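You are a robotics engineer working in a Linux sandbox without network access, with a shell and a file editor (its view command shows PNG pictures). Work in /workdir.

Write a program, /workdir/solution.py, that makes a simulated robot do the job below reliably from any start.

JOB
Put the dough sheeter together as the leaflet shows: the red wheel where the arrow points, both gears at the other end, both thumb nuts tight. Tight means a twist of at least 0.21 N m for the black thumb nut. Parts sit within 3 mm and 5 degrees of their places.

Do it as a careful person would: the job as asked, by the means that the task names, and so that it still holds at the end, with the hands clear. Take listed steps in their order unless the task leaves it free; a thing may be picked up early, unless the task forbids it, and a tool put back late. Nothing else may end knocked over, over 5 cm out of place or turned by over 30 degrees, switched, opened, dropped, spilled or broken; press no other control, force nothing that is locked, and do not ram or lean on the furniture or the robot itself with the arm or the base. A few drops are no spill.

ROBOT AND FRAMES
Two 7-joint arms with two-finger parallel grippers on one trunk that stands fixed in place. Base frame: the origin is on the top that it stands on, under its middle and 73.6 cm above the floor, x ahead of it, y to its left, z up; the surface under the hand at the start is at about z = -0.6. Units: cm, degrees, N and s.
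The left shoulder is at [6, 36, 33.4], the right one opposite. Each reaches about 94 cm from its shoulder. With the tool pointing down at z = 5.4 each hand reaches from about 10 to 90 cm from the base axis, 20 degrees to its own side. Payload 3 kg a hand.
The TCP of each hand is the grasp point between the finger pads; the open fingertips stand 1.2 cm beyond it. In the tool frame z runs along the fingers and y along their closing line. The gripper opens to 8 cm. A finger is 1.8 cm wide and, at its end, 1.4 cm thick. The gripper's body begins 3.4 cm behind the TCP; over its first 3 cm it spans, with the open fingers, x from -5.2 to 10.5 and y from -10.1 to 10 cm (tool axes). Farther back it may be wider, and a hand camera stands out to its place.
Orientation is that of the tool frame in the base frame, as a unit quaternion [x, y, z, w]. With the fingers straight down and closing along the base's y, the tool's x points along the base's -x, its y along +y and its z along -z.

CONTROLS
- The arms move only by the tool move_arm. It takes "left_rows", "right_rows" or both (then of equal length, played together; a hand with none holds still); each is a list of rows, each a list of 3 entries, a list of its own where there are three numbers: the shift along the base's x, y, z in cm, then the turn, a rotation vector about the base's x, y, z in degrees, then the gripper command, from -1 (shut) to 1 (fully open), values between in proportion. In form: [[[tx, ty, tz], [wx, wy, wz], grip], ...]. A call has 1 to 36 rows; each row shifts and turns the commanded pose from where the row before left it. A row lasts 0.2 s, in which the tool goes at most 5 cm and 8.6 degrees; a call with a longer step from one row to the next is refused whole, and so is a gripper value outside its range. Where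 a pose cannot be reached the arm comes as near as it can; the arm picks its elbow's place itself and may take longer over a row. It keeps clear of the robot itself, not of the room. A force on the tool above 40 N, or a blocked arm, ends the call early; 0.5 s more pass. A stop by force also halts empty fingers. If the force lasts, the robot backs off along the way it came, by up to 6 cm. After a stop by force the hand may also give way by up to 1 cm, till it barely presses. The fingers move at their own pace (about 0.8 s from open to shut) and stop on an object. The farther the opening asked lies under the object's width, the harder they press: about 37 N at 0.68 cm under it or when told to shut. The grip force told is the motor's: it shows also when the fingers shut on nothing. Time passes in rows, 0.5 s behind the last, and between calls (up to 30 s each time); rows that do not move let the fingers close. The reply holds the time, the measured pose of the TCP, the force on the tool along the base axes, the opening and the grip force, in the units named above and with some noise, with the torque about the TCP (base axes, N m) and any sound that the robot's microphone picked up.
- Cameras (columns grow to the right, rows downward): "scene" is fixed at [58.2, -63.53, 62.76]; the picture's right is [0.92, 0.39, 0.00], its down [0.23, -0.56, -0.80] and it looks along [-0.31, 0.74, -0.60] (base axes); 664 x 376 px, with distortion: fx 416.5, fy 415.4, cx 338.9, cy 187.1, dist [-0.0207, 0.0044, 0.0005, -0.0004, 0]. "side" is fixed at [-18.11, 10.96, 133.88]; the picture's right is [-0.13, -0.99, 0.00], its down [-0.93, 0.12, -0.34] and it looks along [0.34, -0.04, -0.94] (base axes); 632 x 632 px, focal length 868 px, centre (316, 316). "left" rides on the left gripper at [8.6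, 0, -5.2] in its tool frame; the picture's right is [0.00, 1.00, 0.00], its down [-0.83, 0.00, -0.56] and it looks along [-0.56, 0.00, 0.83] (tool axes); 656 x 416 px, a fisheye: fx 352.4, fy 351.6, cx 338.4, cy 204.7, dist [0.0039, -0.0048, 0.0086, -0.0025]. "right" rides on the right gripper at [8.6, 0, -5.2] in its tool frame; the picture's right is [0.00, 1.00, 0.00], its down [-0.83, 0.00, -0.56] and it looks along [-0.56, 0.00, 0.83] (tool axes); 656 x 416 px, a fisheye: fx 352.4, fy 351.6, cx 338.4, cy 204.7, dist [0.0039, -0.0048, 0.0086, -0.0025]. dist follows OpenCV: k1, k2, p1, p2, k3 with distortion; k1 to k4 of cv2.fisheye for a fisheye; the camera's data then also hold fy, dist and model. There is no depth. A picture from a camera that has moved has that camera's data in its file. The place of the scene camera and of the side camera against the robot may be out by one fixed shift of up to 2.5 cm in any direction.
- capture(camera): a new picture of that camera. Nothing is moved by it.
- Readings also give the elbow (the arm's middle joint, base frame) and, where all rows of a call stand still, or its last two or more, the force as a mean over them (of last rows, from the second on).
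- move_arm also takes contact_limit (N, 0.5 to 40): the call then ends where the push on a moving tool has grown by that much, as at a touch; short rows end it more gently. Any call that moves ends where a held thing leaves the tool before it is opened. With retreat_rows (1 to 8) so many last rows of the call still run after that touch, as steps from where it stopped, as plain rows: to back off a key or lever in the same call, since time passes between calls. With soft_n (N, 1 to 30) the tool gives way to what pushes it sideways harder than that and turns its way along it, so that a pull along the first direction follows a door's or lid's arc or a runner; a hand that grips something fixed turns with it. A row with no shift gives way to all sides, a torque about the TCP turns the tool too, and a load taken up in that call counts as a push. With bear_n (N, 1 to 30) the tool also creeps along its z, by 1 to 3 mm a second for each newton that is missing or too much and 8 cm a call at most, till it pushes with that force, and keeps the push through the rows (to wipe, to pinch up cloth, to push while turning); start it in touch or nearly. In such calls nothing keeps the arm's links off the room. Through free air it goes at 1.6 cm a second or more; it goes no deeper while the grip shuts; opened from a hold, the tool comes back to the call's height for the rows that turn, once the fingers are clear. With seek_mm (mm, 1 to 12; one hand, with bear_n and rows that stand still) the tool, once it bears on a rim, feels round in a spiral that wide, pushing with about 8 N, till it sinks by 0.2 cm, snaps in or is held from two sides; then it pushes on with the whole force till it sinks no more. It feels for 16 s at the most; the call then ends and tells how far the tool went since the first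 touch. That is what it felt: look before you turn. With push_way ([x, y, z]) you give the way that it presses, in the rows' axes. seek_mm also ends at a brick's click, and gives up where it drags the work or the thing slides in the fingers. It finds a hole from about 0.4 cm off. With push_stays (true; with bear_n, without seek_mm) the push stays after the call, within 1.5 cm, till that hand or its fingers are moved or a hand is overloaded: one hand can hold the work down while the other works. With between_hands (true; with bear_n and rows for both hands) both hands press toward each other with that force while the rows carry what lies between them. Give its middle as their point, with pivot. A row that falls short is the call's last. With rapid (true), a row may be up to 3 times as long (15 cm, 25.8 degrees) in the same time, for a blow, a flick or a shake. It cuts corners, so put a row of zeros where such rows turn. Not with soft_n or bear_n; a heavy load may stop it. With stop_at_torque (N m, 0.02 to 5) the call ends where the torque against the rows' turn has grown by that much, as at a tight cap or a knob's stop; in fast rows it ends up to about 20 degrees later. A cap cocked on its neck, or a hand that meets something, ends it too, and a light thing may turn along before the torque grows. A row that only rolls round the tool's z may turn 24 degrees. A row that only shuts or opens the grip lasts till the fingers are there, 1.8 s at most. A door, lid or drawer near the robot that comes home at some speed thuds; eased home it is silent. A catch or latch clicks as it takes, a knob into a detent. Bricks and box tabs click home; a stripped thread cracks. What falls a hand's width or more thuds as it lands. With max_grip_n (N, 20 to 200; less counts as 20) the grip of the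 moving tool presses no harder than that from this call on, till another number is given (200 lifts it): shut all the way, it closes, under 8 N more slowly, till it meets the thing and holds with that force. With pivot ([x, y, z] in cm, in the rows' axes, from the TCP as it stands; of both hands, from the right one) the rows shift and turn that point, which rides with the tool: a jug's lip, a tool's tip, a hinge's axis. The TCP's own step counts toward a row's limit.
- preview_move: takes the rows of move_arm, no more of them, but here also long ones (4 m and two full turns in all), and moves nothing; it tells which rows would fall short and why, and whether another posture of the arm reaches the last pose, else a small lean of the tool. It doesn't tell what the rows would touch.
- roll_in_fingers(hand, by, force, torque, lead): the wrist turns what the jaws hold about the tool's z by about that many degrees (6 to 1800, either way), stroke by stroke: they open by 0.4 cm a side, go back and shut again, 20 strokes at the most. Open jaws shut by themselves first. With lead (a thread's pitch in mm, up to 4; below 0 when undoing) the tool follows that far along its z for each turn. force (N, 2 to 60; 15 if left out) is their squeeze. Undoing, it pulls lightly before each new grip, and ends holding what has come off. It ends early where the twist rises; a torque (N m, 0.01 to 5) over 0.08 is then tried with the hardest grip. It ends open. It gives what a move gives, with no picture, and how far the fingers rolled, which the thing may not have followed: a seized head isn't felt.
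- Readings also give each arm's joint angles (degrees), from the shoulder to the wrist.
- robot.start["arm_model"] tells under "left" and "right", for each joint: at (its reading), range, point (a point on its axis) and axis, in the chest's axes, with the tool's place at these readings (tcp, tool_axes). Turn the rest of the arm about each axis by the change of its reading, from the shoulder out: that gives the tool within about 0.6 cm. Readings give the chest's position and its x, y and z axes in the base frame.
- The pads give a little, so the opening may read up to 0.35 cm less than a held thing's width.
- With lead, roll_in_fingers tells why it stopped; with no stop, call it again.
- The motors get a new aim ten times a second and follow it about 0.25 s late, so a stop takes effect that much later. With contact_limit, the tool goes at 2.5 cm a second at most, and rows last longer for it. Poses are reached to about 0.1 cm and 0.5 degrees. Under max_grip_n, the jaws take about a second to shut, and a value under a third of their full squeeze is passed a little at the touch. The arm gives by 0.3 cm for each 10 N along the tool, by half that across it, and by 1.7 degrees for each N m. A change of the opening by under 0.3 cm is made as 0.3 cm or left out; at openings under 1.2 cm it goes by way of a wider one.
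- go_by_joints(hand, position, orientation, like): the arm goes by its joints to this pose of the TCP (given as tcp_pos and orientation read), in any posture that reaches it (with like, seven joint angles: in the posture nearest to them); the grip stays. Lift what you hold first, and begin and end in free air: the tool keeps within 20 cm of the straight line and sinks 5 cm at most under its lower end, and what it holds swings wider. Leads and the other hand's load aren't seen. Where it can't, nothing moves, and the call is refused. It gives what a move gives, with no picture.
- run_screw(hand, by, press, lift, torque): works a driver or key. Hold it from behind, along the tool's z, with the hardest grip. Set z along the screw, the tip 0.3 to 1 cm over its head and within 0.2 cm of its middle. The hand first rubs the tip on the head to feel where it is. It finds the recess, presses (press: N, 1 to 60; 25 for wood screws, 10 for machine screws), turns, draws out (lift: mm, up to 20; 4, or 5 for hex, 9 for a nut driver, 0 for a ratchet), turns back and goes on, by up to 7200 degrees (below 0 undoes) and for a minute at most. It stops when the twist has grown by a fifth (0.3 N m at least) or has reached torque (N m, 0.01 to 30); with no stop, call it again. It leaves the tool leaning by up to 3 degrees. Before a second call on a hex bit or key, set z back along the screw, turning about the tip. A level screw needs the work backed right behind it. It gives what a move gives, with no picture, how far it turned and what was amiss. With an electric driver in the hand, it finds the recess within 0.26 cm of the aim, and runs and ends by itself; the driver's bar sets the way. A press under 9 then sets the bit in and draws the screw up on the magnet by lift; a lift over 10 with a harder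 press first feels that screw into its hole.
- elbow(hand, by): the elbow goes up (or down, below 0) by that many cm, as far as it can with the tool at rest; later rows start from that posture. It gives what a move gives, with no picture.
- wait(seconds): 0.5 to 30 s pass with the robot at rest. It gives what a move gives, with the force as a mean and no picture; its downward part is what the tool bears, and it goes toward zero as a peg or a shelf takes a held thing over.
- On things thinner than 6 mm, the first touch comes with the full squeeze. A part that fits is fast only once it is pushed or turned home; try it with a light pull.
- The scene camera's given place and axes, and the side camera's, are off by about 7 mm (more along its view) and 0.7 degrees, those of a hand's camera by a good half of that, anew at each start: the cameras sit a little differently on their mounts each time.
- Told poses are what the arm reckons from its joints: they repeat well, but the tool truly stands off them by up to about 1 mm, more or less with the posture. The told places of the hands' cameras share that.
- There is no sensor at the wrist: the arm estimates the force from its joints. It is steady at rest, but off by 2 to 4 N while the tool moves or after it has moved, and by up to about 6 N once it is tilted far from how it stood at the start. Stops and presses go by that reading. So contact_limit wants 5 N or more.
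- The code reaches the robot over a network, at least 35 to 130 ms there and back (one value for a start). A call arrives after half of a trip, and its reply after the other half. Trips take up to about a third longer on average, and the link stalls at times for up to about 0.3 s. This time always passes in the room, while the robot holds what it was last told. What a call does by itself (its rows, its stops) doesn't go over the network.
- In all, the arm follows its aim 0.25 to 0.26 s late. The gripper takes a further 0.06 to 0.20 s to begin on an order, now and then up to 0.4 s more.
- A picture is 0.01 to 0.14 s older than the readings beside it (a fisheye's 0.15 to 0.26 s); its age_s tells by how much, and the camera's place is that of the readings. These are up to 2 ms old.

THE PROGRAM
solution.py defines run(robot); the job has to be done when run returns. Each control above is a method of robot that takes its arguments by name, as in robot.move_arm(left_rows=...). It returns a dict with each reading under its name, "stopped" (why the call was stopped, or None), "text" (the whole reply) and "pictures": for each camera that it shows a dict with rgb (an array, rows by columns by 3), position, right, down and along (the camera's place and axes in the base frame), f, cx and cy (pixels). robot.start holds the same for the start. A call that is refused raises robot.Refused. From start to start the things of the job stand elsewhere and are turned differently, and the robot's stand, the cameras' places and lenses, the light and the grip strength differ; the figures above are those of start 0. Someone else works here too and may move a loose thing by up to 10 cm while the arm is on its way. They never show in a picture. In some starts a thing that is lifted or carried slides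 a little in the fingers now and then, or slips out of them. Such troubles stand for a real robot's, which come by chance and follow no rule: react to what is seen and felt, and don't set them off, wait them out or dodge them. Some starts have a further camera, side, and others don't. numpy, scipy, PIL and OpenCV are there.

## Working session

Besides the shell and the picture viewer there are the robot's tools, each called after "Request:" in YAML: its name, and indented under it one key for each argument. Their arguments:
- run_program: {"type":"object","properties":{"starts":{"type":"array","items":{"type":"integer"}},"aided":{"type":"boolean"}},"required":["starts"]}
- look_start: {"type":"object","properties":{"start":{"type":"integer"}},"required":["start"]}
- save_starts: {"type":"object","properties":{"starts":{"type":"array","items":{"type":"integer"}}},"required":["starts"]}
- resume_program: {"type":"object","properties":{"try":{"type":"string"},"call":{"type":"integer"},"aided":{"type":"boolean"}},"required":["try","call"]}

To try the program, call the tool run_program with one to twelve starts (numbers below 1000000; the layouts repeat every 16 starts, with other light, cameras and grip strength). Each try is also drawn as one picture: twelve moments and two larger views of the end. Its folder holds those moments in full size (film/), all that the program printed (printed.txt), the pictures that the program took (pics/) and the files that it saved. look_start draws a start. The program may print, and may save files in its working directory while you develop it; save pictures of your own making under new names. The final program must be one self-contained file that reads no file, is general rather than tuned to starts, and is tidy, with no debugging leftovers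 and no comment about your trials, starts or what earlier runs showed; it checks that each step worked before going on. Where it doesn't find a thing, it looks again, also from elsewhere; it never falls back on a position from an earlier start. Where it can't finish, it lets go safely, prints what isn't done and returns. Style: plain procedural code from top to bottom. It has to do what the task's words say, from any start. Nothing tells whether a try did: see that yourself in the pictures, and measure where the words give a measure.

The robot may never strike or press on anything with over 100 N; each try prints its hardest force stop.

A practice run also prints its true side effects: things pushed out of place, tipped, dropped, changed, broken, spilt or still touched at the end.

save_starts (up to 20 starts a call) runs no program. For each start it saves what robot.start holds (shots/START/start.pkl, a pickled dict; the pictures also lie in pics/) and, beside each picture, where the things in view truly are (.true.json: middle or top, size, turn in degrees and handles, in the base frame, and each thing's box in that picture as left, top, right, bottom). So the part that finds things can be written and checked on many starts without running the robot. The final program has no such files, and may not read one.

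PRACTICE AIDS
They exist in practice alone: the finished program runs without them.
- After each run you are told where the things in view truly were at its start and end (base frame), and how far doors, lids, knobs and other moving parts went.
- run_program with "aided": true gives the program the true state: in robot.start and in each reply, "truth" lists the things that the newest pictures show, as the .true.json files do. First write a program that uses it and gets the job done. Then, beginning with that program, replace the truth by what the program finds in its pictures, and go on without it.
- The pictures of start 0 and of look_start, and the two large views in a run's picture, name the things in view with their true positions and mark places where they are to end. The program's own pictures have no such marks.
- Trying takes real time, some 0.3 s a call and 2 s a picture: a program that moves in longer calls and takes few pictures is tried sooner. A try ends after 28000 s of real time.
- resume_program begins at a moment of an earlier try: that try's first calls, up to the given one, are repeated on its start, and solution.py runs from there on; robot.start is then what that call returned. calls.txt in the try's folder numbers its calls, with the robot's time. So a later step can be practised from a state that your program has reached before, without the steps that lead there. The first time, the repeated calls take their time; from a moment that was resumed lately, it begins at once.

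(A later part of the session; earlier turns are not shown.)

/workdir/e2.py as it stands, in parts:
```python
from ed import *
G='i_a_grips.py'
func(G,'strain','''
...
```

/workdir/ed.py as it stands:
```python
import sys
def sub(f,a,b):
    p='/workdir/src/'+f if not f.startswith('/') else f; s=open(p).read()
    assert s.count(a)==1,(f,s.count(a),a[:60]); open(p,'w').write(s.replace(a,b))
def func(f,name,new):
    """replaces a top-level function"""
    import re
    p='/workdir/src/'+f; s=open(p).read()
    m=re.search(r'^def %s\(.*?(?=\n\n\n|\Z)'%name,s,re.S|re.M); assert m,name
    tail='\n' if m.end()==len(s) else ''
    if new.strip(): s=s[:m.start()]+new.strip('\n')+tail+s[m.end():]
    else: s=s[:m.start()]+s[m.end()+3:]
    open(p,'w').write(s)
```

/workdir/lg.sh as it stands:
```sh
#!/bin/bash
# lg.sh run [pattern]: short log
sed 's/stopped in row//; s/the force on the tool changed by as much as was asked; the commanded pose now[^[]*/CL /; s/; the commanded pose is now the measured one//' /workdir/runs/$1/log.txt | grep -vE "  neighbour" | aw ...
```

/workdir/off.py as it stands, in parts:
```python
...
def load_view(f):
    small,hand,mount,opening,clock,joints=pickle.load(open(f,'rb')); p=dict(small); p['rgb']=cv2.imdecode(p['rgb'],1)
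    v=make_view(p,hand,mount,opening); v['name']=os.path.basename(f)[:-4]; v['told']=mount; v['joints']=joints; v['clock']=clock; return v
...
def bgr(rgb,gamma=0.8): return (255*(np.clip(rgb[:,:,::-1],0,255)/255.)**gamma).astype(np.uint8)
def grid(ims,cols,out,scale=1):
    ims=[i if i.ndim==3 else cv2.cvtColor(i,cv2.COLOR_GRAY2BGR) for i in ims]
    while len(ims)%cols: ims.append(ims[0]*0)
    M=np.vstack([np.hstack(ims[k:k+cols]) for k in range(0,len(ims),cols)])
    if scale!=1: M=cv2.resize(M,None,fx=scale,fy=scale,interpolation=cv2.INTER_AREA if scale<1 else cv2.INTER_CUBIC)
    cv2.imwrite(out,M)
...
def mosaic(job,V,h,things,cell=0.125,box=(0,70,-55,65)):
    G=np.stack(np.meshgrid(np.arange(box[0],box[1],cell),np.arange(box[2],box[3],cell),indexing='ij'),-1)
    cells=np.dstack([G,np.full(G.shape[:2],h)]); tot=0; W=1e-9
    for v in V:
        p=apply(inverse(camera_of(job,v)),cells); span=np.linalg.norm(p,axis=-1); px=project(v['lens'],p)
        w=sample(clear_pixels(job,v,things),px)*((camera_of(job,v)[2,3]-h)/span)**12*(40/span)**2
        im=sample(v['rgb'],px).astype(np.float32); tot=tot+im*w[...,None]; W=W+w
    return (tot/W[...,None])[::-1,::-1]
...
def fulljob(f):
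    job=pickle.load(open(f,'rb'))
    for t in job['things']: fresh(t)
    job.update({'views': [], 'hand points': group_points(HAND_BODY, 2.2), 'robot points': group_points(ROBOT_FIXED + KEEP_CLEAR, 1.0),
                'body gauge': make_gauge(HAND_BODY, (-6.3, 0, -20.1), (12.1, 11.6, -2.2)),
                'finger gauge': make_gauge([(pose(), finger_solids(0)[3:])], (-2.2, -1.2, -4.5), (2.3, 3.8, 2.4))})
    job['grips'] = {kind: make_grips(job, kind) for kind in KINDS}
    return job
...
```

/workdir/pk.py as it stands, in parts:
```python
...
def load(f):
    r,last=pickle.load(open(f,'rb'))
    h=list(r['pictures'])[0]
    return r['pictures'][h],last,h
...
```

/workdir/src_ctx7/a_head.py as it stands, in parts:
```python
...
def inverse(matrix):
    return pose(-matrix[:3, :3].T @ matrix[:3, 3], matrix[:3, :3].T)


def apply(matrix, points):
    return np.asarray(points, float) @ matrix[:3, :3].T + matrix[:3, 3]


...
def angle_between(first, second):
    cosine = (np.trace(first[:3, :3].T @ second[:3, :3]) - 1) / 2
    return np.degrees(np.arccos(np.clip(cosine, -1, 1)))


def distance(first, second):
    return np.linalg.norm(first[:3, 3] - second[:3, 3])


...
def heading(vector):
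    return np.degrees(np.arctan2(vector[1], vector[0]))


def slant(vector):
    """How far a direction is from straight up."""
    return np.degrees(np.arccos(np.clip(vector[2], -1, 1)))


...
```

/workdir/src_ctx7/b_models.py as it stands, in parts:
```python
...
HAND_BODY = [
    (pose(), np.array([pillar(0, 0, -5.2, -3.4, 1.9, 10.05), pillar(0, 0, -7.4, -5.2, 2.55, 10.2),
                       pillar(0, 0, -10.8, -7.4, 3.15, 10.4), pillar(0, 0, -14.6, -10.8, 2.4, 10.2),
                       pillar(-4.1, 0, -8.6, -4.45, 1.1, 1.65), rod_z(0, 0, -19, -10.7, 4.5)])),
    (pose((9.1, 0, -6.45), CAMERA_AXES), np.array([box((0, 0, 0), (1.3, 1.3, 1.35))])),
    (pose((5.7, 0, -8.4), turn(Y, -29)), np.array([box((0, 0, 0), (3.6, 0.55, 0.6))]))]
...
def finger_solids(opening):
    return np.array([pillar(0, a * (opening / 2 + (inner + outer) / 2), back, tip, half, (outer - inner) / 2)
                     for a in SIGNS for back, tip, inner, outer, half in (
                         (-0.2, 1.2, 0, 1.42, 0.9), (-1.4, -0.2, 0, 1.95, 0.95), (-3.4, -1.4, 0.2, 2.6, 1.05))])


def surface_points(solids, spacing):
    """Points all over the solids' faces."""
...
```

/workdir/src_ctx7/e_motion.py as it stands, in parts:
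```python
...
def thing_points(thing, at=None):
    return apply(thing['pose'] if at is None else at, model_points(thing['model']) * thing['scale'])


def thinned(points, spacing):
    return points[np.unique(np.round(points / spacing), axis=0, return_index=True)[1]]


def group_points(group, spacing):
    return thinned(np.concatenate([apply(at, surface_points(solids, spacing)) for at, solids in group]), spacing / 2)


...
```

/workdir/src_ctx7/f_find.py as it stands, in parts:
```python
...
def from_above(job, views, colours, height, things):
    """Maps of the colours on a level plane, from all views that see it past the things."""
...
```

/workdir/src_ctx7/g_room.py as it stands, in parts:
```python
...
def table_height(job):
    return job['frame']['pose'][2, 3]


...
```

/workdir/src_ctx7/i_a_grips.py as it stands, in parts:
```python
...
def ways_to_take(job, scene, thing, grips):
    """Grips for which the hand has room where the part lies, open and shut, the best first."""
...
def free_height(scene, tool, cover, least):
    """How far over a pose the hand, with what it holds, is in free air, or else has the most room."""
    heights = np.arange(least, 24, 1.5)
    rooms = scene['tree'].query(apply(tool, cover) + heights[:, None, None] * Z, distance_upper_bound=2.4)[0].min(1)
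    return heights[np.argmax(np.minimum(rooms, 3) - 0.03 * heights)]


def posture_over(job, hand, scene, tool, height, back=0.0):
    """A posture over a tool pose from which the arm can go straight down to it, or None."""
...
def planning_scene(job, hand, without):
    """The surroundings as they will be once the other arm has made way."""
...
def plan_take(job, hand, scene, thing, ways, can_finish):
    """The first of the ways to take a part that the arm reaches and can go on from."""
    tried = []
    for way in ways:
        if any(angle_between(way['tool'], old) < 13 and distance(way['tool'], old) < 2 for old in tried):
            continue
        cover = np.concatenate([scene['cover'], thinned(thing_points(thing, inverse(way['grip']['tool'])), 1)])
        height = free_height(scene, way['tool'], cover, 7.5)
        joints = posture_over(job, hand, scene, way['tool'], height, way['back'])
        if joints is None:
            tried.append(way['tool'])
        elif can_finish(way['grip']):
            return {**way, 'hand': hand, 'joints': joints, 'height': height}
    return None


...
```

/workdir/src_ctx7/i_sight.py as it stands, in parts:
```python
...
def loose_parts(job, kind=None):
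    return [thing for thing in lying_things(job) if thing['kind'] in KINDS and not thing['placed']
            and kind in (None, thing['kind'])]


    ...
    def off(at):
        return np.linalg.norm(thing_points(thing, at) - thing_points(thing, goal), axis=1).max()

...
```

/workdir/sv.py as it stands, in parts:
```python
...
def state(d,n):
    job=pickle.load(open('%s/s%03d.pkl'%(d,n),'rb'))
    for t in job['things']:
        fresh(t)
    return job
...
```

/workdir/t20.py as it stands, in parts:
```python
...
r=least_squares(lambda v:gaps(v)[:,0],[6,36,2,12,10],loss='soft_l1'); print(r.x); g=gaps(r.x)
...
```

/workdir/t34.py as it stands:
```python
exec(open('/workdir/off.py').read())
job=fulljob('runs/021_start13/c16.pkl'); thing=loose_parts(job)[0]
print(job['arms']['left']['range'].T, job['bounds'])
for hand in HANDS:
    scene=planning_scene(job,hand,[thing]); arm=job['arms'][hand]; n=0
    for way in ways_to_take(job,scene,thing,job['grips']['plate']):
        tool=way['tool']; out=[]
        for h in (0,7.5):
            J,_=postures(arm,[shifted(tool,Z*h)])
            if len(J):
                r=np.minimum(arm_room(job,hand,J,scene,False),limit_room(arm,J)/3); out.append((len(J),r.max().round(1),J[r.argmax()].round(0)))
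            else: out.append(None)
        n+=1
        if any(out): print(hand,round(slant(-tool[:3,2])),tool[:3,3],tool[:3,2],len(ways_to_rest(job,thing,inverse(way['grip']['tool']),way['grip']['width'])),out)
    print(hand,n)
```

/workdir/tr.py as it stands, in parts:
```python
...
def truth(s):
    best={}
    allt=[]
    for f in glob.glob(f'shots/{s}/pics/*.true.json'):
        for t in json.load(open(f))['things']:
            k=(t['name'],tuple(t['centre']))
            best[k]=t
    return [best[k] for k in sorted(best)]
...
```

View /workdir/runs/022_start13/pics/000_side.png

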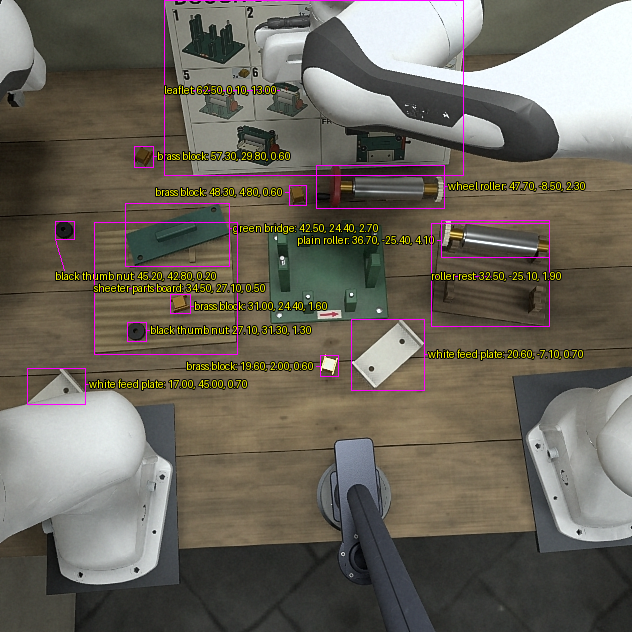

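View /workdir/runs/022_start13/pics/000_scene.png

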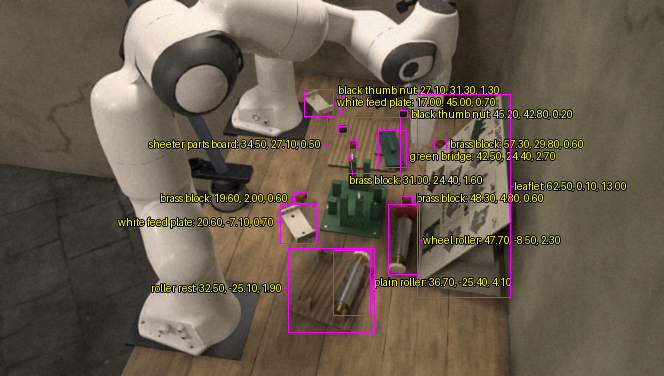

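```bash
cd /workdir && export OMP_NUM_THREADS=1 && python3 t34.py; cat tr.py; python3 - <<'E'
from tr import truth
import numpy as np
np.set_printoptions(precision=1,suppress=True)
for s in range(16):
    T=truth(s)
    print(s,[(t['name'][-5:],tuple(np.round(t['centre'][:2]).astype(int).tolist())) for t in T if np.hypot(t['centre'][0]-6,abs(t['centre'][1])-36)<24])
E
```

```text
[[-164.  -99. -164.    6. -164.  -33. -209.]
 [ 164.   99.  164.  174.  164.  179.  119.]] [[ 0.    0.   -1.    1.03]
 [ 1.   -0.03  0.   74.  ]
 [ 0.03  1.    0.   63.5 ]
 [-0.03 -1.    0.   59.5 ]]
left 10 [21.56 42.39  1.95] [-0.13 -0.11 -0.98] 1 [(1, np.float64(-1.6), array([-72.,  34.,  60., 171.,  92., -24., 116.])), None]
left 20 [21.68 42.48  1.91] [-0.26 -0.22 -0.94] 1 [(1, np.float64(-7.4), array([-120.,   34.,   60.,  173.,  -75.,   37., -121.])), None]
left 30 [20.52 41.53  1.84] [-0.38 -0.32 -0.87] 1 [(2, np.float64(0.3), array([  28.,   15.,  -40.,  173.,   46.,   32., -200.])), None]
left 30 [19.89 41.01  1.84] [-0.38 -0.32 -0.87] 1 [(1, np.float64(-9.2), array([-120.,   40.,   60.,  172.,  -67.,   47., -126.])), None]
left 30 [13.6  48.59  1.84] [-0.38 -0.32 -0.87] 1 [(2, np.float64(-1.8), array([ 41.,  39., -60., 172.,  67.,  47., -53.])), None]
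left 30 [21.15 42.05  1.84] [-0.38 -0.32 -0.87] 1 [(3, np.float64(0.7), array([  27.,   15.,  -40.,  172.,   44.,   33., -199.])), None]
left 30 [21.15 42.05  1.84] [-0.38 -0.32 -0.87] 1 [(4, np.float64(0.7), array([ 27.,  15., -40., 172.,  44.,  33., -20.])), None]
left 30 [19.26 40.48  1.84] [-0.38 -0.32 -0.87] 1 [(1, np.float64(-9.4), array([-122.,   41.,   60.,  172.,  -70.,   48., -125.])), None]
left 30 [21.79 42.57  1.84] [-0.38 -0.32 -0.87] 1 [(7, np.float64(1.1), array([ 26.,  16., -40., 171.,  43.,  33., -19.])), (2, np.float64(0.2), array([-89., -37.,  80., 173.,  51.,  65., -26.]))]
left 30 [21.79 42.57  1.84] [-0.38 -0.32 -0.87] 1 [(6, np.float64(1.0), array([  26.,   16.,  -40.,  171.,   42.,   33., -199.])), (2, np.float64(0.2), array([ -89.,  -37.,   80.,  173.,   51.,   65., -206.]))]
left 20 [14.75 49.55  1.91] [-0.26 -0.22 -0.94] 1 [(1, np.float64(-4.3), array([-142.,   26.,   60.,  174.,  -77.,   37., -142.])), None]
left 40 [21.25 42.13  1.75] [-0.49 -0.41 -0.77] 1 [(7, np.float64(3.5), array([ 54.,  42., -60., 163.,  61.,  64., -34.])), (11, np.float64(1.5), array([-98., -21.,  80., 169.,  34.,  62., -16.]))]
left 30 [13.6  48.59  1.84] [-0.38 -0.32 -0.87] 1 [(1, np.float64(-5.1), array([-138.,   30.,   60.,  172.,  -67.,   47., -146.])), None]
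left 40 [21.88 42.66  1.75] [-0.49 -0.41 -0.77] 1 [(7, np.float64(4.2), array([ 52.,  42., -60., 161.,  60.,  65., -34.])), (11, np.float64(1.9), array([-100.,  -19.,   80.,  168.,   30.,   61.,  -13.]))]
left 30 [12.97 48.07  1.84] [-0.38 -0.32 -0.87] 1 [(1, np.float64(-4.6), array([-140.,   29.,   60.,  173.,  -69.,   47., -146.])), None]
left 43
right 0 [20.81 41.76  1.96] [-0. -0. -1.] 1 [(10, np.float64(-2.3), array([  56.,   95.,   80.,   39.,  -86.,   80., -125.])), (10, np.float64(-2.1), array([  52.,   88.,   80.,   46.,  -82.,   84., -122.]))]
right 0 [20.81 41.76  1.61] [-0. -0. -1.] 1 [(10, np.float64(-2.4), array([  56.,   96.,   80.,   38.,  -86.,   79., -125.])), (10, np.float64(-2.0), array([  52.,   89.,   80.,   46.,  -82.,   84., -122.]))]
right 0 [21.44 42.29  1.96] [-0. -0. -1.] 1 [(10, np.float64(-3.0), array([  64.,   91.,   60.,   28.,  -63.,   76., -131.])), (10, np.float64(-1.6), array([  55.,   89.,   80.,   40.,  -82.,   84., -125.]))]
right 0 [21.44 42.29  1.61] [-0. -0. -1.] 1 [(10, np.float64(-3.2), array([  64.,   97.,   80.,   25.,  -84.,   80., -131.])), (10, np.float64(-1.6), array([  55.,   89.,   80.,   40.,  -82.,   84., -125.]))]
right 43
import json,glob,pickle
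def truth(s):
    best={}
    allt=[]
    for f in glob.glob(f'shots/{s}/pics/*.true.json'):
        for t in json.load(open(f))['things']:
            k=(t['name'],tuple(t['centre']))
            best[k]=t
    return [best[k] for k in sorted(best)]
if __name__=='__main__':
  for s in range(16):
    st=pickle.load(open(f'shots/{s}/start.pkl','rb'))
    print('==',s,st['left_tcp_pos'],st['right_tcp_pos'],list(st['pictures']))
    for t in truth(s):
        print('  ',t['name'][:12].ljust(12),*t['centre'],'|',*t['size'],'|',t['yaw'],t['tilt'],'|',*t['foot_top_z'])
0 [('b nut', (4, 21))]
1 [('oller', (30, -40))]
2 [(' rest', (26, -35))]
3 [('block', (7, 15)), ('block', (16, 26))]
4 [('b nut', (12, 25))]
5 [('b nut', (20, 36)), ('block', (19, 31)), ('oller', (19, -17))]
6 [('block', (24, 39))]
7 [('b nut', (28, 41)), ('block', (7, 20)), ('block', (22, 33))]
8 [('b nut', (17, 30)), ('block', (12, 19))]
9 [('b nut', (22, 28)), ('block', (16, 17)), ('block', (19, 35)), ('block', (24, 23)), ('board', (25, 39))]
10 [('block', (16, 22)), ('oller', (14, -17))]
11 [('block', (15, 14)), ('block', (21, 30)), ('block', (21, 41)), ('oller', (5, -18))]
12 [('block', (11, 22)), ('block', (22, 29)), ('block', (28, 41)), ('oller', (17, -20))]
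13 [('b nut', (27, 31)), ('plate', (17, 45))]
14 [('block', (11, 21)), ('block', (19, 20)), ('block', (22, 26))]
15 [('b nut', (27, 32)), ('board', (29, 36))]
```

```bash
cd /workdir && cat x_guard.py; ls runs; grep -l "guard\|clear of" runs/*/printed.txt runs/*/log.txt 2>/dev/null | head
```

```text
def run(robot):
    job = begin(robot)
    debug(job['arms']['right']['range'])
    park(job, 'left'); job['bounds'][0, 3] = -20
    chance = np.random.default_rng(1)
    out = []
    hand = 'right'
    for target, bearings in (((6, 36), (-100, -20)), ((0, 0), (-30, 30))):
      for yaw in range(0, 360, 45):
        start = pose((30, 12 if target[1] else 0, 26), turn(Z, yaw) @ DOWN)
        scene = surroundings(job, hand)
        found = clear_postures(job, hand, [start], scene, 1)
        if not found or not travel(job, hand, found[0][0], scene):
            continue
        for trial in range(22 if target[1] else 10):
            bearing = chance.uniform(*bearings)
            away = turn(Z, bearing)[:, 0]
            axes = turn(np.cross(Z, turn(Z, bearing + chance.normal(0, 30))[:, 0]), chance.choice([0, 0, 15, 30, 45])) @ turn(Z, yaw + chance.uniform(-22, 22)) @ DOWN
            far = pose(np.r_[target, chance.choice([1, 1, 1, 8, 15])] + 24 * away, axes)
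            rows = rows_to(job, hand, [far], 100)
            first = [[(far[:3, 3] - job['aim'][hand][:3, 3]).tolist(), rotation_vector(far[:3, :3] @ job['aim'][hand][:3, :3].T).tolist(), 0.0]]
            rows = first + [[(-0.6 * away).tolist(), [0, 0, 0], 0.0]] * 32
            reply = robot.preview_move(**{hand + '_rows': rows})
            out.append((target, far, away, joints_now(job, hand), {k: v for k, v in reply.items() if k != 'pictures'}))
    _pickle.dump(out, open('guard.pkl', 'wb'))
002_start0
003_start0
004_start0
006_start0
007_start0
007_start1
007_start10
007_start11
007_start2
007_start3
007_start4
007_start5
007_start6
007_start7
007_start8
007_start9
008_start12
008_start13
008_start14
008_start15
009_start3
010_start3
011_start3
012_start3
013_start3
014_start3
015_start3
016_start3
017_start3
018_start1
018_start2
018_start5
018_start6
019_start2
020_start0
020_start1
020_start10
020_start11
020_start12
020_start13
020_start14
020_start15
020_start4
020_start7
020_start8
020_start9
021_start0
021_start1
021_start11
021_start13
021_start14
021_start15
021_start2
021_start3
021_start4
021_start7
022_start13
```

```bash
cd /workdir && export OMP_NUM_THREADS=1 && ls runs/019_start2; python3 - <<'E'
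exec(open('/workdir/off.py').read())
out=pickle.load(open('runs/019_start2/guard.pkl','rb'))
print(len(out)); print(out[0][4]); print(out[5][4])
E
grep -l guard.pkl t*.py
```

```text
c03.pkl
c04.pkl
c05.pkl
calls.txt
film
film.png
log.txt
pics
printed.txt
s040.pkl
s041.pkl
s042.pkl
s043.pkl
s044.pkl
s045.pkl
s046.pkl
s047.pkl
s048.pkl
s049.pkl
solution.py
v040.pkl
v041.pkl
v042.pkl
v043.pkl
v044.pkl
v045.pkl
v046.pkl
v047.pkl
v048.pkl
v049.pkl
t19.py
t20.pyTraceback (most recent call last):
  File "<stdin>", line 2, in <module>
FileNotFoundError: [Errno 2] No such file or directory: 'runs/019_start2/guard.pkl'
```

```bash
cd /workdir && export OMP_NUM_THREADS=1 && cat t19.py t20.py; f=$(ls runs/*/guard.pkl); echo $f; python3 - $f <<'E'
exec(open('/workdir/off.py').read())
out=pickle.load(open(sys.argv[1],'rb'))
print(len(out)); print(out[0][4]); print(out[5][4])
E
```

```text
exec(open('/workdir/off.py').read())
import re
class R: pass
r=R(); r.start=pickle.load(open('/workdir/shots/3/start.pkl','rb')); job=begin(r)
o=pickle.load(open('runs/011_start3/guard.pkl','rb'))
data=[]
for target,far,away,q,rep in o:
    m=re.search(r'\(row (\d+): ([^;]*);',rep['text'])
    if not m: print('none',target,rep['text'][:80]); continue
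    n=int(m.group(1)); why=m.group(2)
    if n<=1: print('first',target,why); continue
    at=shifted(far,-0.6*(n-1.5)*away); data.append((target,at,why,away))
pickle.dump(data,open('v/guard.pkl','wb'))
fine=np.concatenate([group_points(HAND_BODY,0.8),surface_points(finger_solids(4),0.8)])
arm=job['arms']['left']; mid=sphere_middles(arm,*link_motions(arm,PARKED[None]))[0]
for target,at,why,away in sorted(data,key=lambda d:(d[0],d[2],heading(d[3]))):
    P=apply(at,fine)
    gs=np.array([inside_distance(s[None],apply(inverse(a),P)) for a,S in ROBOT_FIXED for s in S]); 
    ga=(cdist(P,mid)-arm['radius']).min(1)
    k=np.unravel_index(gs.argmin(),gs.shape)
    if target[1] and np.random.rand()<0.5 or not target[1] and np.random.rand()<0.4:
        print(target,why[-9:],'b%4.0f'%heading(away),at[:3,3].round(1),'tilt%3.0f'%slant(-at[:3,2]),'fixed %.1f #%d'%(gs.min(),k[0]),fine[k[1]].round(0),'arm %.1f'%ga.min(),fine[ga.argmin()].round(0))
exec(open('/workdir/off.py').read())
data=[d for d in pickle.load(open('v/guard.pkl','rb')) if d[0][1] and 'body' in d[2]]
fine=np.concatenate([group_points(HAND_BODY,0.8),surface_points(finger_solids(4),0.8)])
from scipy.optimize import least_squares
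def gaps(v):
    out=[]
    for _,at,why,away in data:
        P=apply(at,fine); q=P-np.c_[np.tile([v[0],v[1]],(len(P),1)),np.clip(P[:,2],v[2],v[3])]
        d=np.linalg.norm(q,axis=1)-v[4]; out.append((d.min(),*fine[d.argmin()],at[2,3]))
    return np.array(out)
r=least_squares(lambda v:gaps(v)[:,0],[6,36,2,12,10],loss='soft_l1'); print(r.x); g=gaps(r.x)
print(np.percentile(g[:,0],[0,5,25,50,75,95,100]))
for name,m in (('finger',g[:,3]>-3.3),('cam',g[:,1]>6),('side',(np.abs(g[:,2])>8)),('other',(g[:,3]<=-3.3)&(g[:,1]<=6)&(np.abs(g[:,2])<=8))):
    for z in (1,8,15):
        k=m&(g[:,4]==z)
        if k.any(): print(name,z,k.sum(),np.percentile(g[k,0],[0,50,100]))
runs/010_start3/guard.pkl runs/011_start3/guard.pkl
0Traceback (most recent call last):
  File "<stdin>", line 3, in <module>
IndexError: list index out of range
```

```bash
cd /workdir && export OMP_NUM_THREADS=1 && python3 t20.py; python3 - <<'E'
exec(open('/workdir/off.py').read())
out=pickle.load(open('runs/011_start3/guard.pkl','rb'))
print(len(out)); print(out[0][4]); print(out[5][4])
data=[d for d in pickle.load(open('v/guard.pkl','rb')) if d[0][1]]
fine=np.concatenate([group_points(HAND_BODY,0.8),surface_points(finger_solids(4),0.8)])
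for t,at,why,away in sorted(data,key=lambda d:np.hypot(*(d[1][:2,3]-(6,36)))):
    if at[2,3]==1:
        P=apply(at,fine); r=np.hypot(*(P[:,:2]-(6,36)).T); 
        print('%.1f'%np.hypot(*(at[:2,3]-(6,36))),'b%4.0f'%heading(away),'tilt %2.0f'%slant(-at[:3,2]),'ydot %.2f'%(at[:3,1]@away),'xdot %.2f'%(at[:3,0]@away),why[-30:],'%.1f'%r.min(),fine[r.argmin()].round(0))
E
```

```text
[ 7.12 35.01 -1.02 14.05  8.49]
[-1.16 -0.85 -0.46  0.07  0.36  0.83  8.96]
finger 1 10 [-0.55  0.12  8.96]
finger 8 3 [0.68 0.97 1.32]
finger 15 6 [-0.59  0.3   0.83]
cam 1 24 [-0.21  0.24  0.73]
cam 8 1 [0.07 0.07 0.07]
cam 15 1 [0.16 0.16 0.16]
side 1 52 [-1.16 -0.38  1.12]
side 8 17 [-1.12 -0.26  1.46]
side 15 4 [-0.87 -0.12  0.18]
other 1 8 [-0.14  0.21  0.68]
other 8 5 [-0.07  0.47  0.65]
256
{'stopped': None, 'text': "right hand would fall short: row 8, 9, 10, 11, 12, 13, 14, 15, 16, 17, 18, 19, 20, 21, 22, 23, 24, 25, 26, 27, 28, 29, 30, 31, 32, 33 (row 8: the arm would meet the robot's body; short by 0.7 cm and 0.0 degrees; no clear posture reaches the last pose from here)", 'right hand would fall short': "row 8, 9, 10, 11, 12, 13, 14, 15, 16, 17, 18, 19, 20, 21, 22, 23, 24, 25, 26, 27, 28, 29, 30, 31, 32, 33 (row 8: the arm would meet the robot's body; short by 0.7 cm and 0.0 degrees; no clear posture reaches the last pose from here)"}
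{'stopped': None, 'text': "right hand would fall short: row 12, 13, 14, 15, 16, 17, 18, 19, 20, 21, 22, 23, 24, 25, 26, 27, 28, 29, 30, 31, 32, 33 (row 12: the arm would meet the robot's body; short by 0.5 cm and 0.0 degrees; no clear posture reaches the last pose from here)", 'right hand would fall short': "row 12, 13, 14, 15, 16, 17, 18, 19, 20, 21, 22, 23, 24, 25, 26, 27, 28, 29, 30, 31, 32, 33 (row 12: the arm would meet the robot's body; short by 0.5 cm and 0.0 degrees; no clear posture reaches the last pose from here)"}
11.7 b -51 tilt 45 ydot -0.40 xdot 0.59 rm would meet the robot's body 9.3 [-1.  3.  1.]
11.7 b -34 tilt 45 ydot 0.17 xdot 0.79 rm would meet the robot's body 10.0 [-1. -3.  1.]
12.3 b -75 tilt 45 ydot -0.52 xdot 0.52 rm would meet the robot's body 9.5 [-1.  3.  1.]
12.3 b -77 tilt 30 ydot -0.50 xdot 0.73 rm would meet the robot's body 9.6 [-1.  3.  1.]
12.3 b -27 tilt 30 ydot -0.46 xdot 0.73 rm would meet the robot's body 9.8 [-1.  3.  1.]
12.9 b -28 tilt 30 ydot -0.55 xdot 0.67 rm would meet the robot's body 9.9 [-2.  9. -3.]
12.9 b -23 tilt 30 ydot -0.53 xdot 0.68 rm would meet the robot's body 10.1 [-1.  3.  1.]
12.9 b -42 tilt 45 ydot 0.32 xdot -0.64 rm would meet the robot's body 9.8 [ 9. -1. -5.]
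12.9 b -73 tilt 45 ydot -0.42 xdot 0.58 rm would meet the robot's body 10.3 [-1.  3.  1.]
12.9 b -60 tilt 30 ydot 0.49 xdot 0.72 rm would meet the robot's body 10.2 [-1. -3.  1.]
12.9 b -22 tilt 30 ydot 0.21 xdot 0.86 rm would meet the robot's body 10.2 [-5. -2. -4.]
13.5 b -32 tilt 45 ydot -0.48 xdot -0.58 rm would meet the robot's body 10.5 [ 2. 10. -3.]
13.5 b -52 tilt 30 ydot -0.63 xdot 0.59 rm would meet the robot's body 9.4 [-2. 10. -3.]
13.5 b -64 tilt 45 ydot -0.43 xdot 0.66 rm would meet the robot's body 10.7 [-2. 10. -3.]
13.5 b -46 tilt 45 ydot 0.36 xdot -0.85 rm would meet the robot's body 9.7 [ 9. -1. -5.]
13.5 b -30 tilt 45 ydot 0.44 xdot -0.55 rm would meet the robot's body 10.8 [ 1. -3.  1.]
13.5 b -73 tilt 45 ydot 0.42 xdot -0.66 rm would meet the robot's body 9.7 [ 9. -1. -5.]
13.5 b -52 tilt 45 ydot -0.09 xdot -0.71 rm would meet the robot's body 10.0 [ 9.  1. -5.]
14.1 b -43 tilt 15 ydot 0.54 xdot 0.81 rm would meet the robot's body 10.1 [-5. -2. -4.]
14.1 b -55 tilt 15 ydot 0.11 xdot 0.98 rm would meet the robot's body 9.8 [-5. -1. -4.]
14.1 b -51 tilt 30 ydot 0.66 xdot 0.56 rm would meet the robot's body 9.5 [ -2. -10.  -3.]
14.1 b -87 tilt 45 ydot 0.56 xdot -0.56 rm would meet the robot's body 9.6 [  2. -10.  -3.]
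14.1 b -49 tilt 45 ydot 0.59 xdot -0.58 rm would meet the robot's body 9.1 [  2. -10.  -3.]
14.7 b -63 tilt 15 ydot 0.22 xdot 0.94 rm would meet the robot's body 10.6 [-5. -2. -4.]
14.7 b -69 tilt 45 ydot 0.67 xdot 0.25 rm would meet the robot's body 10.0 [ -2. -10.  -3.]
14.7 b -32 tilt 45 ydot -0.65 xdot -0.43 rm would meet the robot's body 9.5 [ 2. 10. -3.]
15.3 b -63 tilt 45 ydot 0.70 xdot -0.14 rm would meet the robot's body 10.5 [  2. -10.  -3.]
15.3 b -66 tilt 45 ydot -0.75 xdot -0.11 rm would meet the robot's body 10.2 [ 2. 10. -3.]
15.3 b -54 tilt  0 ydot -0.01 xdot 1.00 rm would meet the robot's body 10.1 [-5.  0. -9.]
15.3 b -27 tilt 30 ydot 0.79 xdot 0.44 rm would meet the robot's body 9.5 [ -2. -10.  -3.]
15.3 b -40 tilt 45 ydot 0.68 xdot 0.26 rm would meet the robot's body 10.3 [ -2. -10.  -3.]
15.3 b -24 tilt 30 ydot 0.53 xdot -0.72 rm would meet the robot's body 10.1 [11. -1. -7.]
15.3 b -82 tilt  0 ydot 0.09 xdot 1.00 rm would meet the robot's body 10.0 [-5. -2. -9.]
15.3 b -69 tilt  0 ydot -0.55 xdot 0.84 rm would meet the robot's body 9.6 [ -3.   9. -11.]
15.3 b -69 tilt 30 ydot 0.74 xdot 0.46 rm would meet the robot's body 9.3 [ -2. -10.  -3.]
15.3 b -26 tilt 45 ydot 0.78 xdot 0.23 rm would meet the robot's body 9.5 [ -0. -10.  -3.]
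15.3 b -46 tilt 45 ydot 0.70 xdot 0.14 rm would meet the robot's body 10.5 [ -2. -10.  -3.]
15.9 b -81 tilt  0 ydot 0.57 xdot 0.82 rm would meet the robot's body 9.9 [ -3.  -9. -11.]
15.9 b -71 tilt 30 ydot -0.81 xdot 0.30 rm would meet the robot's body 9.1 [-2. 10. -3.]
15.9 b -75 tilt 30 ydot -0.78 xdot 0.40 rm would meet the robot's body 9.1 [-2. 10. -3.]
15.9 b -24 tilt  0 ydot -0.64 xdot 0.77 rm would meet the robot's body 9.1 [ -3.  10. -11.]
15.9 b -28 tilt 30 ydot 0.82 xdot 0.31 rm would meet the robot's body 9.2 [ -2. -10.  -3.]
16.5 b -36 tilt 15 ydot -0.75 xdot -0.61 rm would meet the robot's body 9.3 [ 3. 10. -7.]
16.5 b -76 tilt 30 ydot -0.28 xdot -0.85 rm would meet the robot's body 9.8 [11.  1. -7.]
16.5 b -55 tilt  0 ydot 0.61 xdot 0.79 rm would meet the robot's body 9.9 [ -3. -10. -11.]
16.5 b -60 tilt 30 ydot 0.13 xdot -0.89 rm would meet the robot's body 10.1 [11. -1. -7.]
17.1 b -23 tilt  0 ydot -0.65 xdot -0.76 rm would meet the robot's body 9.9 [  3.  10. -11.]
17.1 b -39 tilt 30 ydot -0.88 xdot -0.13 rm would meet the robot's body 9.6 [ 2. 10. -3.]
17.1 b -96 tilt  0 ydot 0.66 xdot 0.75 rm would meet the robot's body 9.7 [ -3. -10. -11.]
17.1 b -78 tilt 30 ydot 0.82 xdot 0.36 rm would meet the robot's body 9.7 [ -2. -10.  -3.]
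17.1 b -74 tilt 15 ydot 0.77 xdot -0.60 rm would meet the robot's body 9.2 [  3. -10.  -7.]
17.1 b -21 tilt 15 ydot 0.54 xdot -0.81 rm would meet the robot's body 9.7 [11. -1. -7.]
17.7 b -40 tilt 15 ydot -0.84 xdot -0.47 rm would meet the robot's body 9.5 [ 3. 10. -7.]
17.7 b -66 tilt 15 ydot -0.87 xdot 0.42 rm would meet the robot's body 9.2 [-3. 10. -5.]
17.7 b -27 tilt  0 ydot -0.80 xdot -0.60 rm would meet the robot's body 8.4 [  3.  10. -11.]
17.7 b -51 tilt  0 ydot 0.72 xdot -0.69 rm would meet the robot's body 9.4 [  3. -10. -11.]
17.7 b -35 tilt 15 ydot 0.46 xdot -0.85 rm would meet the robot's body 10.2 [11. -1. -7.]
17.7 b -46 tilt  0 ydot 0.74 xdot 0.67 rm would meet the robot's body 9.1 [ -3. -10. -11.]
18.3 b -76 tilt 15 ydot 0.89 xdot 0.38 rm would meet the robot's body 9.8 [ -3. -10.  -5.]
18.3 b -89 tilt  0 ydot 0.75 xdot -0.66 rm would meet the robot's body 9.5 [  3. -10. -11.]
18.3 b -57 tilt  0 ydot 0.59 xdot -0.81 rm would meet the robot's body 10.3 [11. -1. -7.]
18.3 b -53 tilt  0 ydot 0.82 xdot -0.58 rm would meet the robot's body 8.7 [  3. -10. -11.]
18.3 b -76 tilt 15 ydot -0.38 xdot -0.90 rm would meet the robot's body 9.7 [11.  1. -7.]
18.3 b -60 tilt  0 ydot -0.81 xdot 0.58 rm would meet the robot's body 8.7 [ -3.  10. -11.]
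18.3 b -87 tilt  0 ydot 0.84 xdot -0.54 rm would meet the robot's body 8.4 [  3. -10. -11.]
18.3 b -34 tilt  0 ydot 0.57 xdot -0.82 rm would meet the robot's body 10.1 [11. -1. -7.]
18.9 b -81 tilt  0 ydot -0.91 xdot 0.42 rm would meet the robot's body 8.3 [ -3.  10. -11.]
18.9 b -33 tilt 15 ydot -0.95 xdot -0.26 rm would meet the robot's body 9.5 [ 2. 10. -3.]
18.9 b -45 tilt 15 ydot -0.96 xdot -0.09 rm would meet the robot's body 10.0 [ 2. 10. -3.]
18.9 b -40 tilt 30 ydot 0.97 xdot 0.13 rm would meet the robot's body 9.8 [ -2. -10.  -3.]
18.9 b -33 tilt  0 ydot 0.83 xdot -0.56 rm would meet the robot's body 9.1 [  3. -10. -11.]
18.9 b -71 tilt 15 ydot 0.04 xdot -0.97 rm would meet the robot's body 10.0 [11. -1. -7.]
19.5 b -94 tilt 15 ydot 0.25 xdot -0.95 rm would meet the robot's body 10.0 [11. -1. -7.]
19.5 b -58 tilt  0 ydot -0.90 xdot -0.44 rm would meet the robot's body 8.9 [  3.  10. -11.]
19.5 b -66 tilt  0 ydot 0.90 xdot -0.43 rm would meet the robot's body 8.9 [  3. -10. -11.]
20.1 b -31 tilt  0 ydot -0.36 xdot -0.93 rm would meet the robot's body 9.8 [11.  1. -7.]
20.1 b -71 tilt  0 ydot -0.96 xdot 0.28 rm would meet the robot's body 9.2 [ -3.  10. -11.]
20.1 b -24 tilt  0 ydot 0.95 xdot -0.30 rm would meet the robot's body 9.2 [  3. -10. -11.]
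20.1 b -71 tilt  0 ydot -0.39 xdot -0.92 rm would meet the robot's body 10.0 [11.  1. -7.]
20.1 b -59 tilt  0 ydot -0.98 xdot -0.19 rm would meet the robot's body 9.3 [  3.  10. -11.]
20.1 b -74 tilt  0 ydot -0.95 xdot -0.32 rm would meet the robot's body 9.2 [  3.  10. -11.]
20.1 b -87 tilt  0 ydot -1.00 xdot 0.05 rm would meet the robot's body 9.7 [ -1.  10. -11.]
20.1 b -61 tilt  0 ydot -0.96 xdot 0.28 rm would meet the robot's body 9.2 [ -3.  10. -11.]
20.1 b -57 tilt  0 ydot 0.98 xdot 0.22 rm would meet the robot's body 9.3 [ -3. -10. -11.]
20.1 b -29 tilt  0 ydot 1.00 xdot 0.06 rm would meet the robot's body 9.7 [ -2. -10. -11.]
20.1 b -31 tilt  0 ydot 0.36 xdot -0.93 rm would meet the robot's body 9.8 [11. -1. -7.]
20.7 b -23 tilt  0 ydot -0.23 xdot -0.97 rm would meet the robot's body 9.8 [11.  1. -7.]
20.7 b -81 tilt  0 ydot -0.07 xdot -1.00 rm would meet the robot's body 9.7 [11.  1. -7.]
20.7 b -69 tilt 45 ydot 0.14 xdot -0.99 rm would meet the robot's body 10.2 [11.  1. -7.]
21.3 b -77 tilt 45 ydot -0.47 xdot 0.67 rm would meet the robot's body 18.5 [-1.  3.  1.]
21.3 b -69 tilt  0 ydot 0.12 xdot -0.99 rm would meet the robot's body 10.3 [11. -1. -7.]
21.3 b -58 tilt  0 ydot 0.15 xdot -0.99 rm would meet the robot's body 10.3 [11. -1. -7.]
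21.3 b -42 tilt  0 ydot 0.15 xdot -0.99 rm would meet the robot's body 10.3 [11. -1. -7.]
21.3 b -42 tilt  0 ydot -0.06 xdot -1.00 rm would meet the robot's body 10.3 [11.  1. -7.]
```

```bash
cd /workdir && export OMP_NUM_THREADS=1 && cat > t35.py <<'E'
exec(open('/workdir/off.py').read())
job=fulljob('runs/021_start13/c16.pkl'); thing=loose_parts(job)[0]
hand='left'
scene=planning_scene(job,hand,[thing]); arm=job['arms'][hand]; n=0
for way in ways_to_take(job,scene,thing,job['grips']['plate']):
    tool=way['tool']
    if slant(-tool[:3,2])>35:
        t0=time.time()
        cover = np.concatenate([scene['cover'], thinned(thing_points(thing, inverse(way['grip']['tool'])), 1)])
        height = free_height(scene, way['tool'], cover, 7.5)
        print(tool[:3,3],tool[:3,2],height,way['back'],posture_over(job,hand,scene,tool,height,way['back']),posture_over(job,hand,scene,tool,7.5,way['back']),time.time()-t0)
E
python3 t35.py
```

```text
[21.25 42.13  1.75] [-0.49 -0.41 -0.77] 9.0 0 [-95.51 -32.53  80.   168.78  40.27  71.52 -21.82] [-65.56  -7.83  40.   170.96  15.45  55.83  -1.39] 0.01707744598388672
[21.88 42.66  1.75] [-0.49 -0.41 -0.77] 19.5 0 [-29.87 -30.75   0.   167.03   6.32  83.35   6.8 ] [-28.65  -5.13   0.   169.82   8.61  55.1    3.52] 0.019204139709472656
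```

```bash
cd /workdir && export OMP_NUM_THREADS=1 && python3 - <<'E'
from tr import truth
import numpy as np,cv2
S=8
im=np.full((95*S,150*S,3),255,np.uint8)
def px(p): return (int((75-p[1])*S),int((80-p[0])*S))
col={'brass block':(0,160,220),'black thumb nut':(0,0,0),'white feed plate':(255,0,0),'green bridge':(0,160,0),'wheel roller':(0,0,255),'plain roller':(255,0,255)}
names=set()
for s in range(16):
    for t in truth(s):
        names.add(t['name'])
        if t['name'] in col: cv2.circle(im,px(t['centre']),5,col[t['name']],-1); cv2.putText(im,str(s),px(t['centre']+np.array([0,-.7,0])),0,0.35,col[t['name']],1)
        else: cv2.putText(im,t['name'].split()[-1][0].upper(),px(t['centre']),0,0.45,(120,120,120),1)
for a in(-1,1): cv2.circle(im,px((6,36*a)),int(9.8*S),(0,0,0),1)
cv2.circle(im,px((0,0)),int(5*S),(0,0,0),1)
cv2.imwrite('v/a.png',im); print(names)
E
```

```text
{'plain roller', 'sheeter parts board', 'wheel roller', 'black thumb nut', 'brass block', 'leaflet', 'white feed plate', 'roller rest', 'green bridge'}
```

View /workdir/v/a.png

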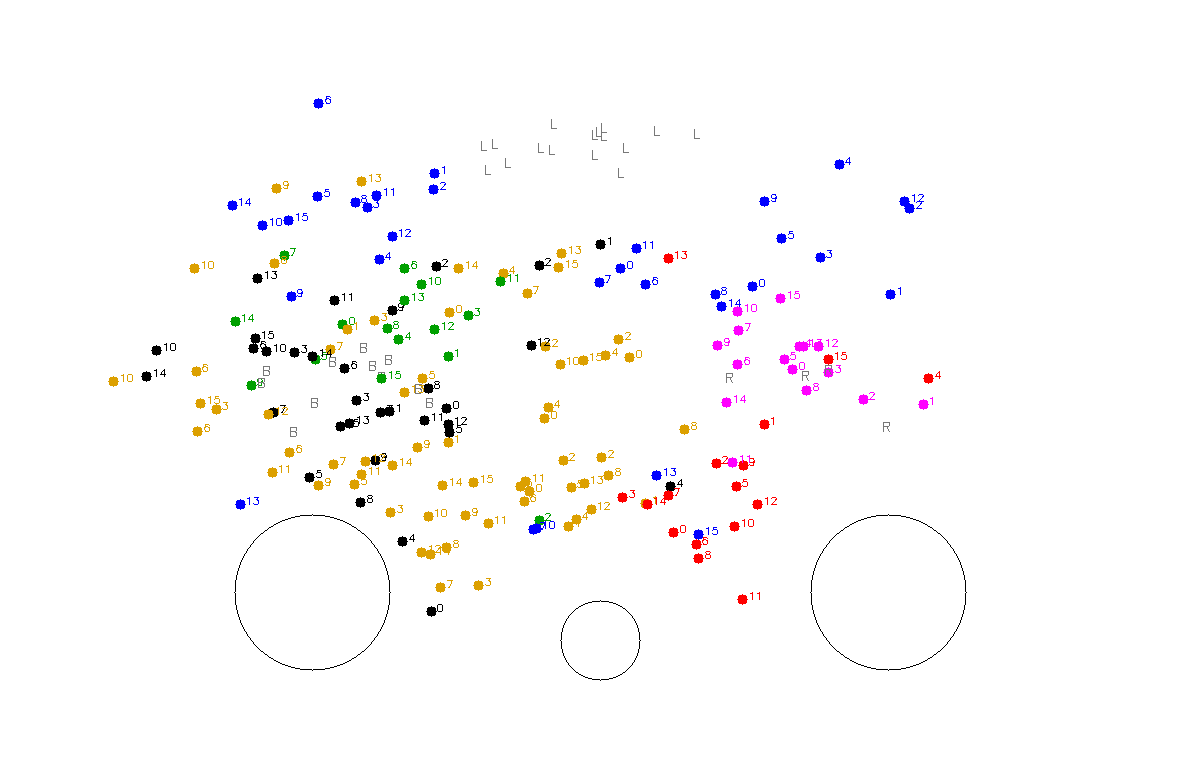

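```bash
cd /workdir && export OMP_NUM_THREADS=1 && python3 - <<'E'
from ed import *
sub('i_a_grips.py',"angle_between(way['tool'], old) < 13 and distance(way['tool'], old) < 2","angle_between(way['tool'], old) < 7 and distance(way['tool'], old) < 1")
E
./lg.sh 021_start4 "candidate nut|inspect nut|checkpoint|still" 170 | head -70
cat > t36.py <<'E'
exec(open('/workdir/sv.py').read().split("if __name__")[0])
d='runs/021_start4'
job=state(d,180); V=[load_view('%s/v%03d.pkl'%(d,n)) for n in range(175,179)]; V2=[load_view('%s/v%03d.pkl'%(d,n)) for n in range(179,191)]; V0=[load_view('%s/v%03d.pkl'%(d,n)) for n in range(1,21)]
h=table_height(job)+1.47
ims=[]
for W in (V,V2,V0):
    ims.append(bgr(mosaic(job,W,h,[],0.08,(0,28,14,46)),0.5))
for c in ('black','grain'):
  for W in (V,V2,V0):
    m=from_above(job,W,[c],h,[])[c]; m=m[40:152,356:484][::-1,::-1]
    if c=='grain': m=m/0.08+0.5
    ims.append(cv2.resize((255*m.clip(0,1)).astype(np.uint8),(400,350)))
grid(ims,3,'v/a.png')
E
python3 t36.py
```

```text
[ 242   50] candidate nut [19.31 -8.77  0.13] 0.58 1
[ 242   50] candidate nut [  0.25 -64.04   0.31] 0.54 125
[ 242   50] candidate nut [12.16 24.7  -0.11] 0.48 4
[ 242   50] candidate nut [ -0.36 -62.35   0.13] 0.39 31
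[ 242   50] candidate nut [ -2.25 -26.49   0.57] 0.28 37
[ 260   53] == checkpoint 1 step 0 clock 111.7 MB 311
[ 318   73] still there v024 0.48 1.0 [-0.1   0.03  0.  ] 0.6
[ 330   73] == checkpoint 2 step 0 clock 181.0 MB 311
[ 349   76] still there v029 0.58 1.0 [0.07 0.06 0.  ] 1.3
[ 354   76] still there v030 0.52 1.0 [ 0.01 -0.05 -0.  ] 0.7
[ 380   76] == checkpoint 3 step 0 clock 237.3 MB 311
[ 419   92] still there v034 0.56 None [-0.05 -0.12  0.  ] 1.1
[ 422   92] still there v035 0.0 None [0. 0. 0.] 0.0
[ 459   94] == checkpoint 4 step 0 clock 314.3 MB 311
[ 463   96] == checkpoint 5 step 0 clock 317.8 MB 311
[ 479   99] still there v039 0.46 0.71 [-0.01  0.05 -0.01] 0.1
[ 482   99] still there v040 0.51 0.37 [ 0.04 -0.02 -0.02] 0.1
[ 510  100] == checkpoint 6 step 0 clock 370.8 MB 311
[ 519  101] still there v044 0.47 0.72 [0.08 0.05 0.01] 0.2
[ 522  101] still there v045 0.52 0.66 [ 0.01 -0.02  0.01] 0.1
[ 567  102] == checkpoint 7 step 1 clock 430.4 MB 311
[ 582  104] still there v054 0.5 1.0 [-0.06  0.02 -0.  ] 0.5
[ 585  104] still there v055 0.49 1.0 [-0.02  0.01 -0.  ] 0.1
[ 623  105] == checkpoint 8 step 2 clock 489.9 MB 311
[ 639  108] still there v064 0.62 1.0 [ 0.11 -0.02 -0.  ] 1.1
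[ 643  108] still there v065 0.58 1.0 [ 0.01 -0.02 -0.  ] 0.5
[ 680  108] == checkpoint 9 step 3 clock 554.5 MB 311
[ 692  111] still there v074 0.5 0.44 [0.05 0.01 0.  ] 0.1
[ 695  111] still there v075 0.54 0.44 [ 0.03  0.   -0.  ] 0.1
[ 735  111] == checkpoint 10 step 4 clock 615.5 MB 311
[ 745  113] still there v084 0.6 1.0 [ 0.05  0.03 -0.  ] 0.8
[ 748  113] still there v085 0.54 1.0 [ 0.05 -0.04 -0.01] 0.6
[ 785  114] == checkpoint 11 step 5 clock 669.3 MB 311
[ 796  115] still there v094 0.58 1.0 [-0.    0.06  0.  ] 0.9
[ 799  115] still there v095 0.58 1.0 [0.02 0.03 0.  ] 0.5
[ 831  116] == checkpoint 12 step 6 clock 719.2 MB 311
[ 845  119] still there v105 0.49 1.0 [ 0.08 -0.09 -0.01] 0.1
[ 848  119] still there v106 0.37 1.0 [-0.    0.12 -0.02] 0.4
[ 882  120] == checkpoint 13 step 7 clock 772.6 MB 311
[ 891  120] inspect nut ['v113', 'v114'] 0.51 [19.25 -8.84 -0.  ] [-0.06 -0.07 -0.13] [0. 0. 1.]
[ 895  121] still there v115 0.56 1.0 [-0.11  0.08 -0.  ] 0.0
[ 899  121] still there v116 0.6 0.95 [ 0.04  0.05 -0.  ] 0.1
[1105  122] == checkpoint 14 step 8 clock 1016.9 MB 311
[1133  126] inspect nut ['v125', 'v126', 'v127'] 0 [ -0.2  -64.11   1.49] [-0.45 -0.08  1.19] [-0.7  -0.34 -0.63]
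[1148  129] candidate nut [ -3.58 -46.33   1.86] 0.3 53
[1148  129] candidate nut [  8.46 -65.24   0.47] 0.26 81
[1191  140] candidate nut [ 36.24 -12.17   1.97] 0.36 87
[1191  140] candidate nut [12.36 42.35  0.55] 0.3 30
[1191  140] candidate nut [ 9.56 44.37  0.79] 0.3 88
[1191  140] candidate nut [ -3.7  -25.1    0.45] 0.29 52
[1191  140] candidate nut [69.57 33.74  1.62] 0.27 52
[1222  142] candidate nut [ 37.05 -12.24   1.41] 0.34 43
[1223  143] candidate nut [ 37.06 -12.23   1.41] 0.34 43
[1227  147] candidate nut [34.48 -3.19  6.45] 0.39 44
[1232  152] candidate nut [31.1  -4.71  8.19] 0.31 137
[1232  152] candidate nut [32.29 -6.78  8.04] 0.29 91
[1232  152] candidate nut [38.18  4.64  9.22] 0.26 89
[1236  156] candidate nut [38.12  0.97 11.06] 0.3 38
[1236  156] candidate nut [33.35  2.08 10.09] 0.28 94
[1236  156] candidate nut [32.64 -0.85 11.39] 0.27 140
[1256  177] candidate nut [ 36.25 -12.17   1.38] 0.3 87
[1256  177] candidate nut [ -3.51 -24.97  -0.04] 0.26 10
[1256  177] candidate nut [ 14.74 -27.73   0.38] 0.25 50
[1256  177] candidate nut [ 12.61 -30.91   0.56] 0.25 54
[1269  177] == checkpoint 15 step 8 clock 1186.8 MB 343
[1286  178] inspect nut ['v152', 'v153', 'v154'] 0.31 [ 36.33 -12.37   2.41] [ 0.08 -0.2   1.03] [-0.29 -0.54  0.79]
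[1298  179] candidate nut [ 35.86 -12.04   1.42] 0.15 39
[1334  189] candidate nut [12.09 24.8  -0.11] 0.45 2
[1334  189] candidate nut [ -0.13 -59.89   1.18] 0.34 18
[1334  189] candidate nut [  0.   -61.69   1.16] 0.31 18
```

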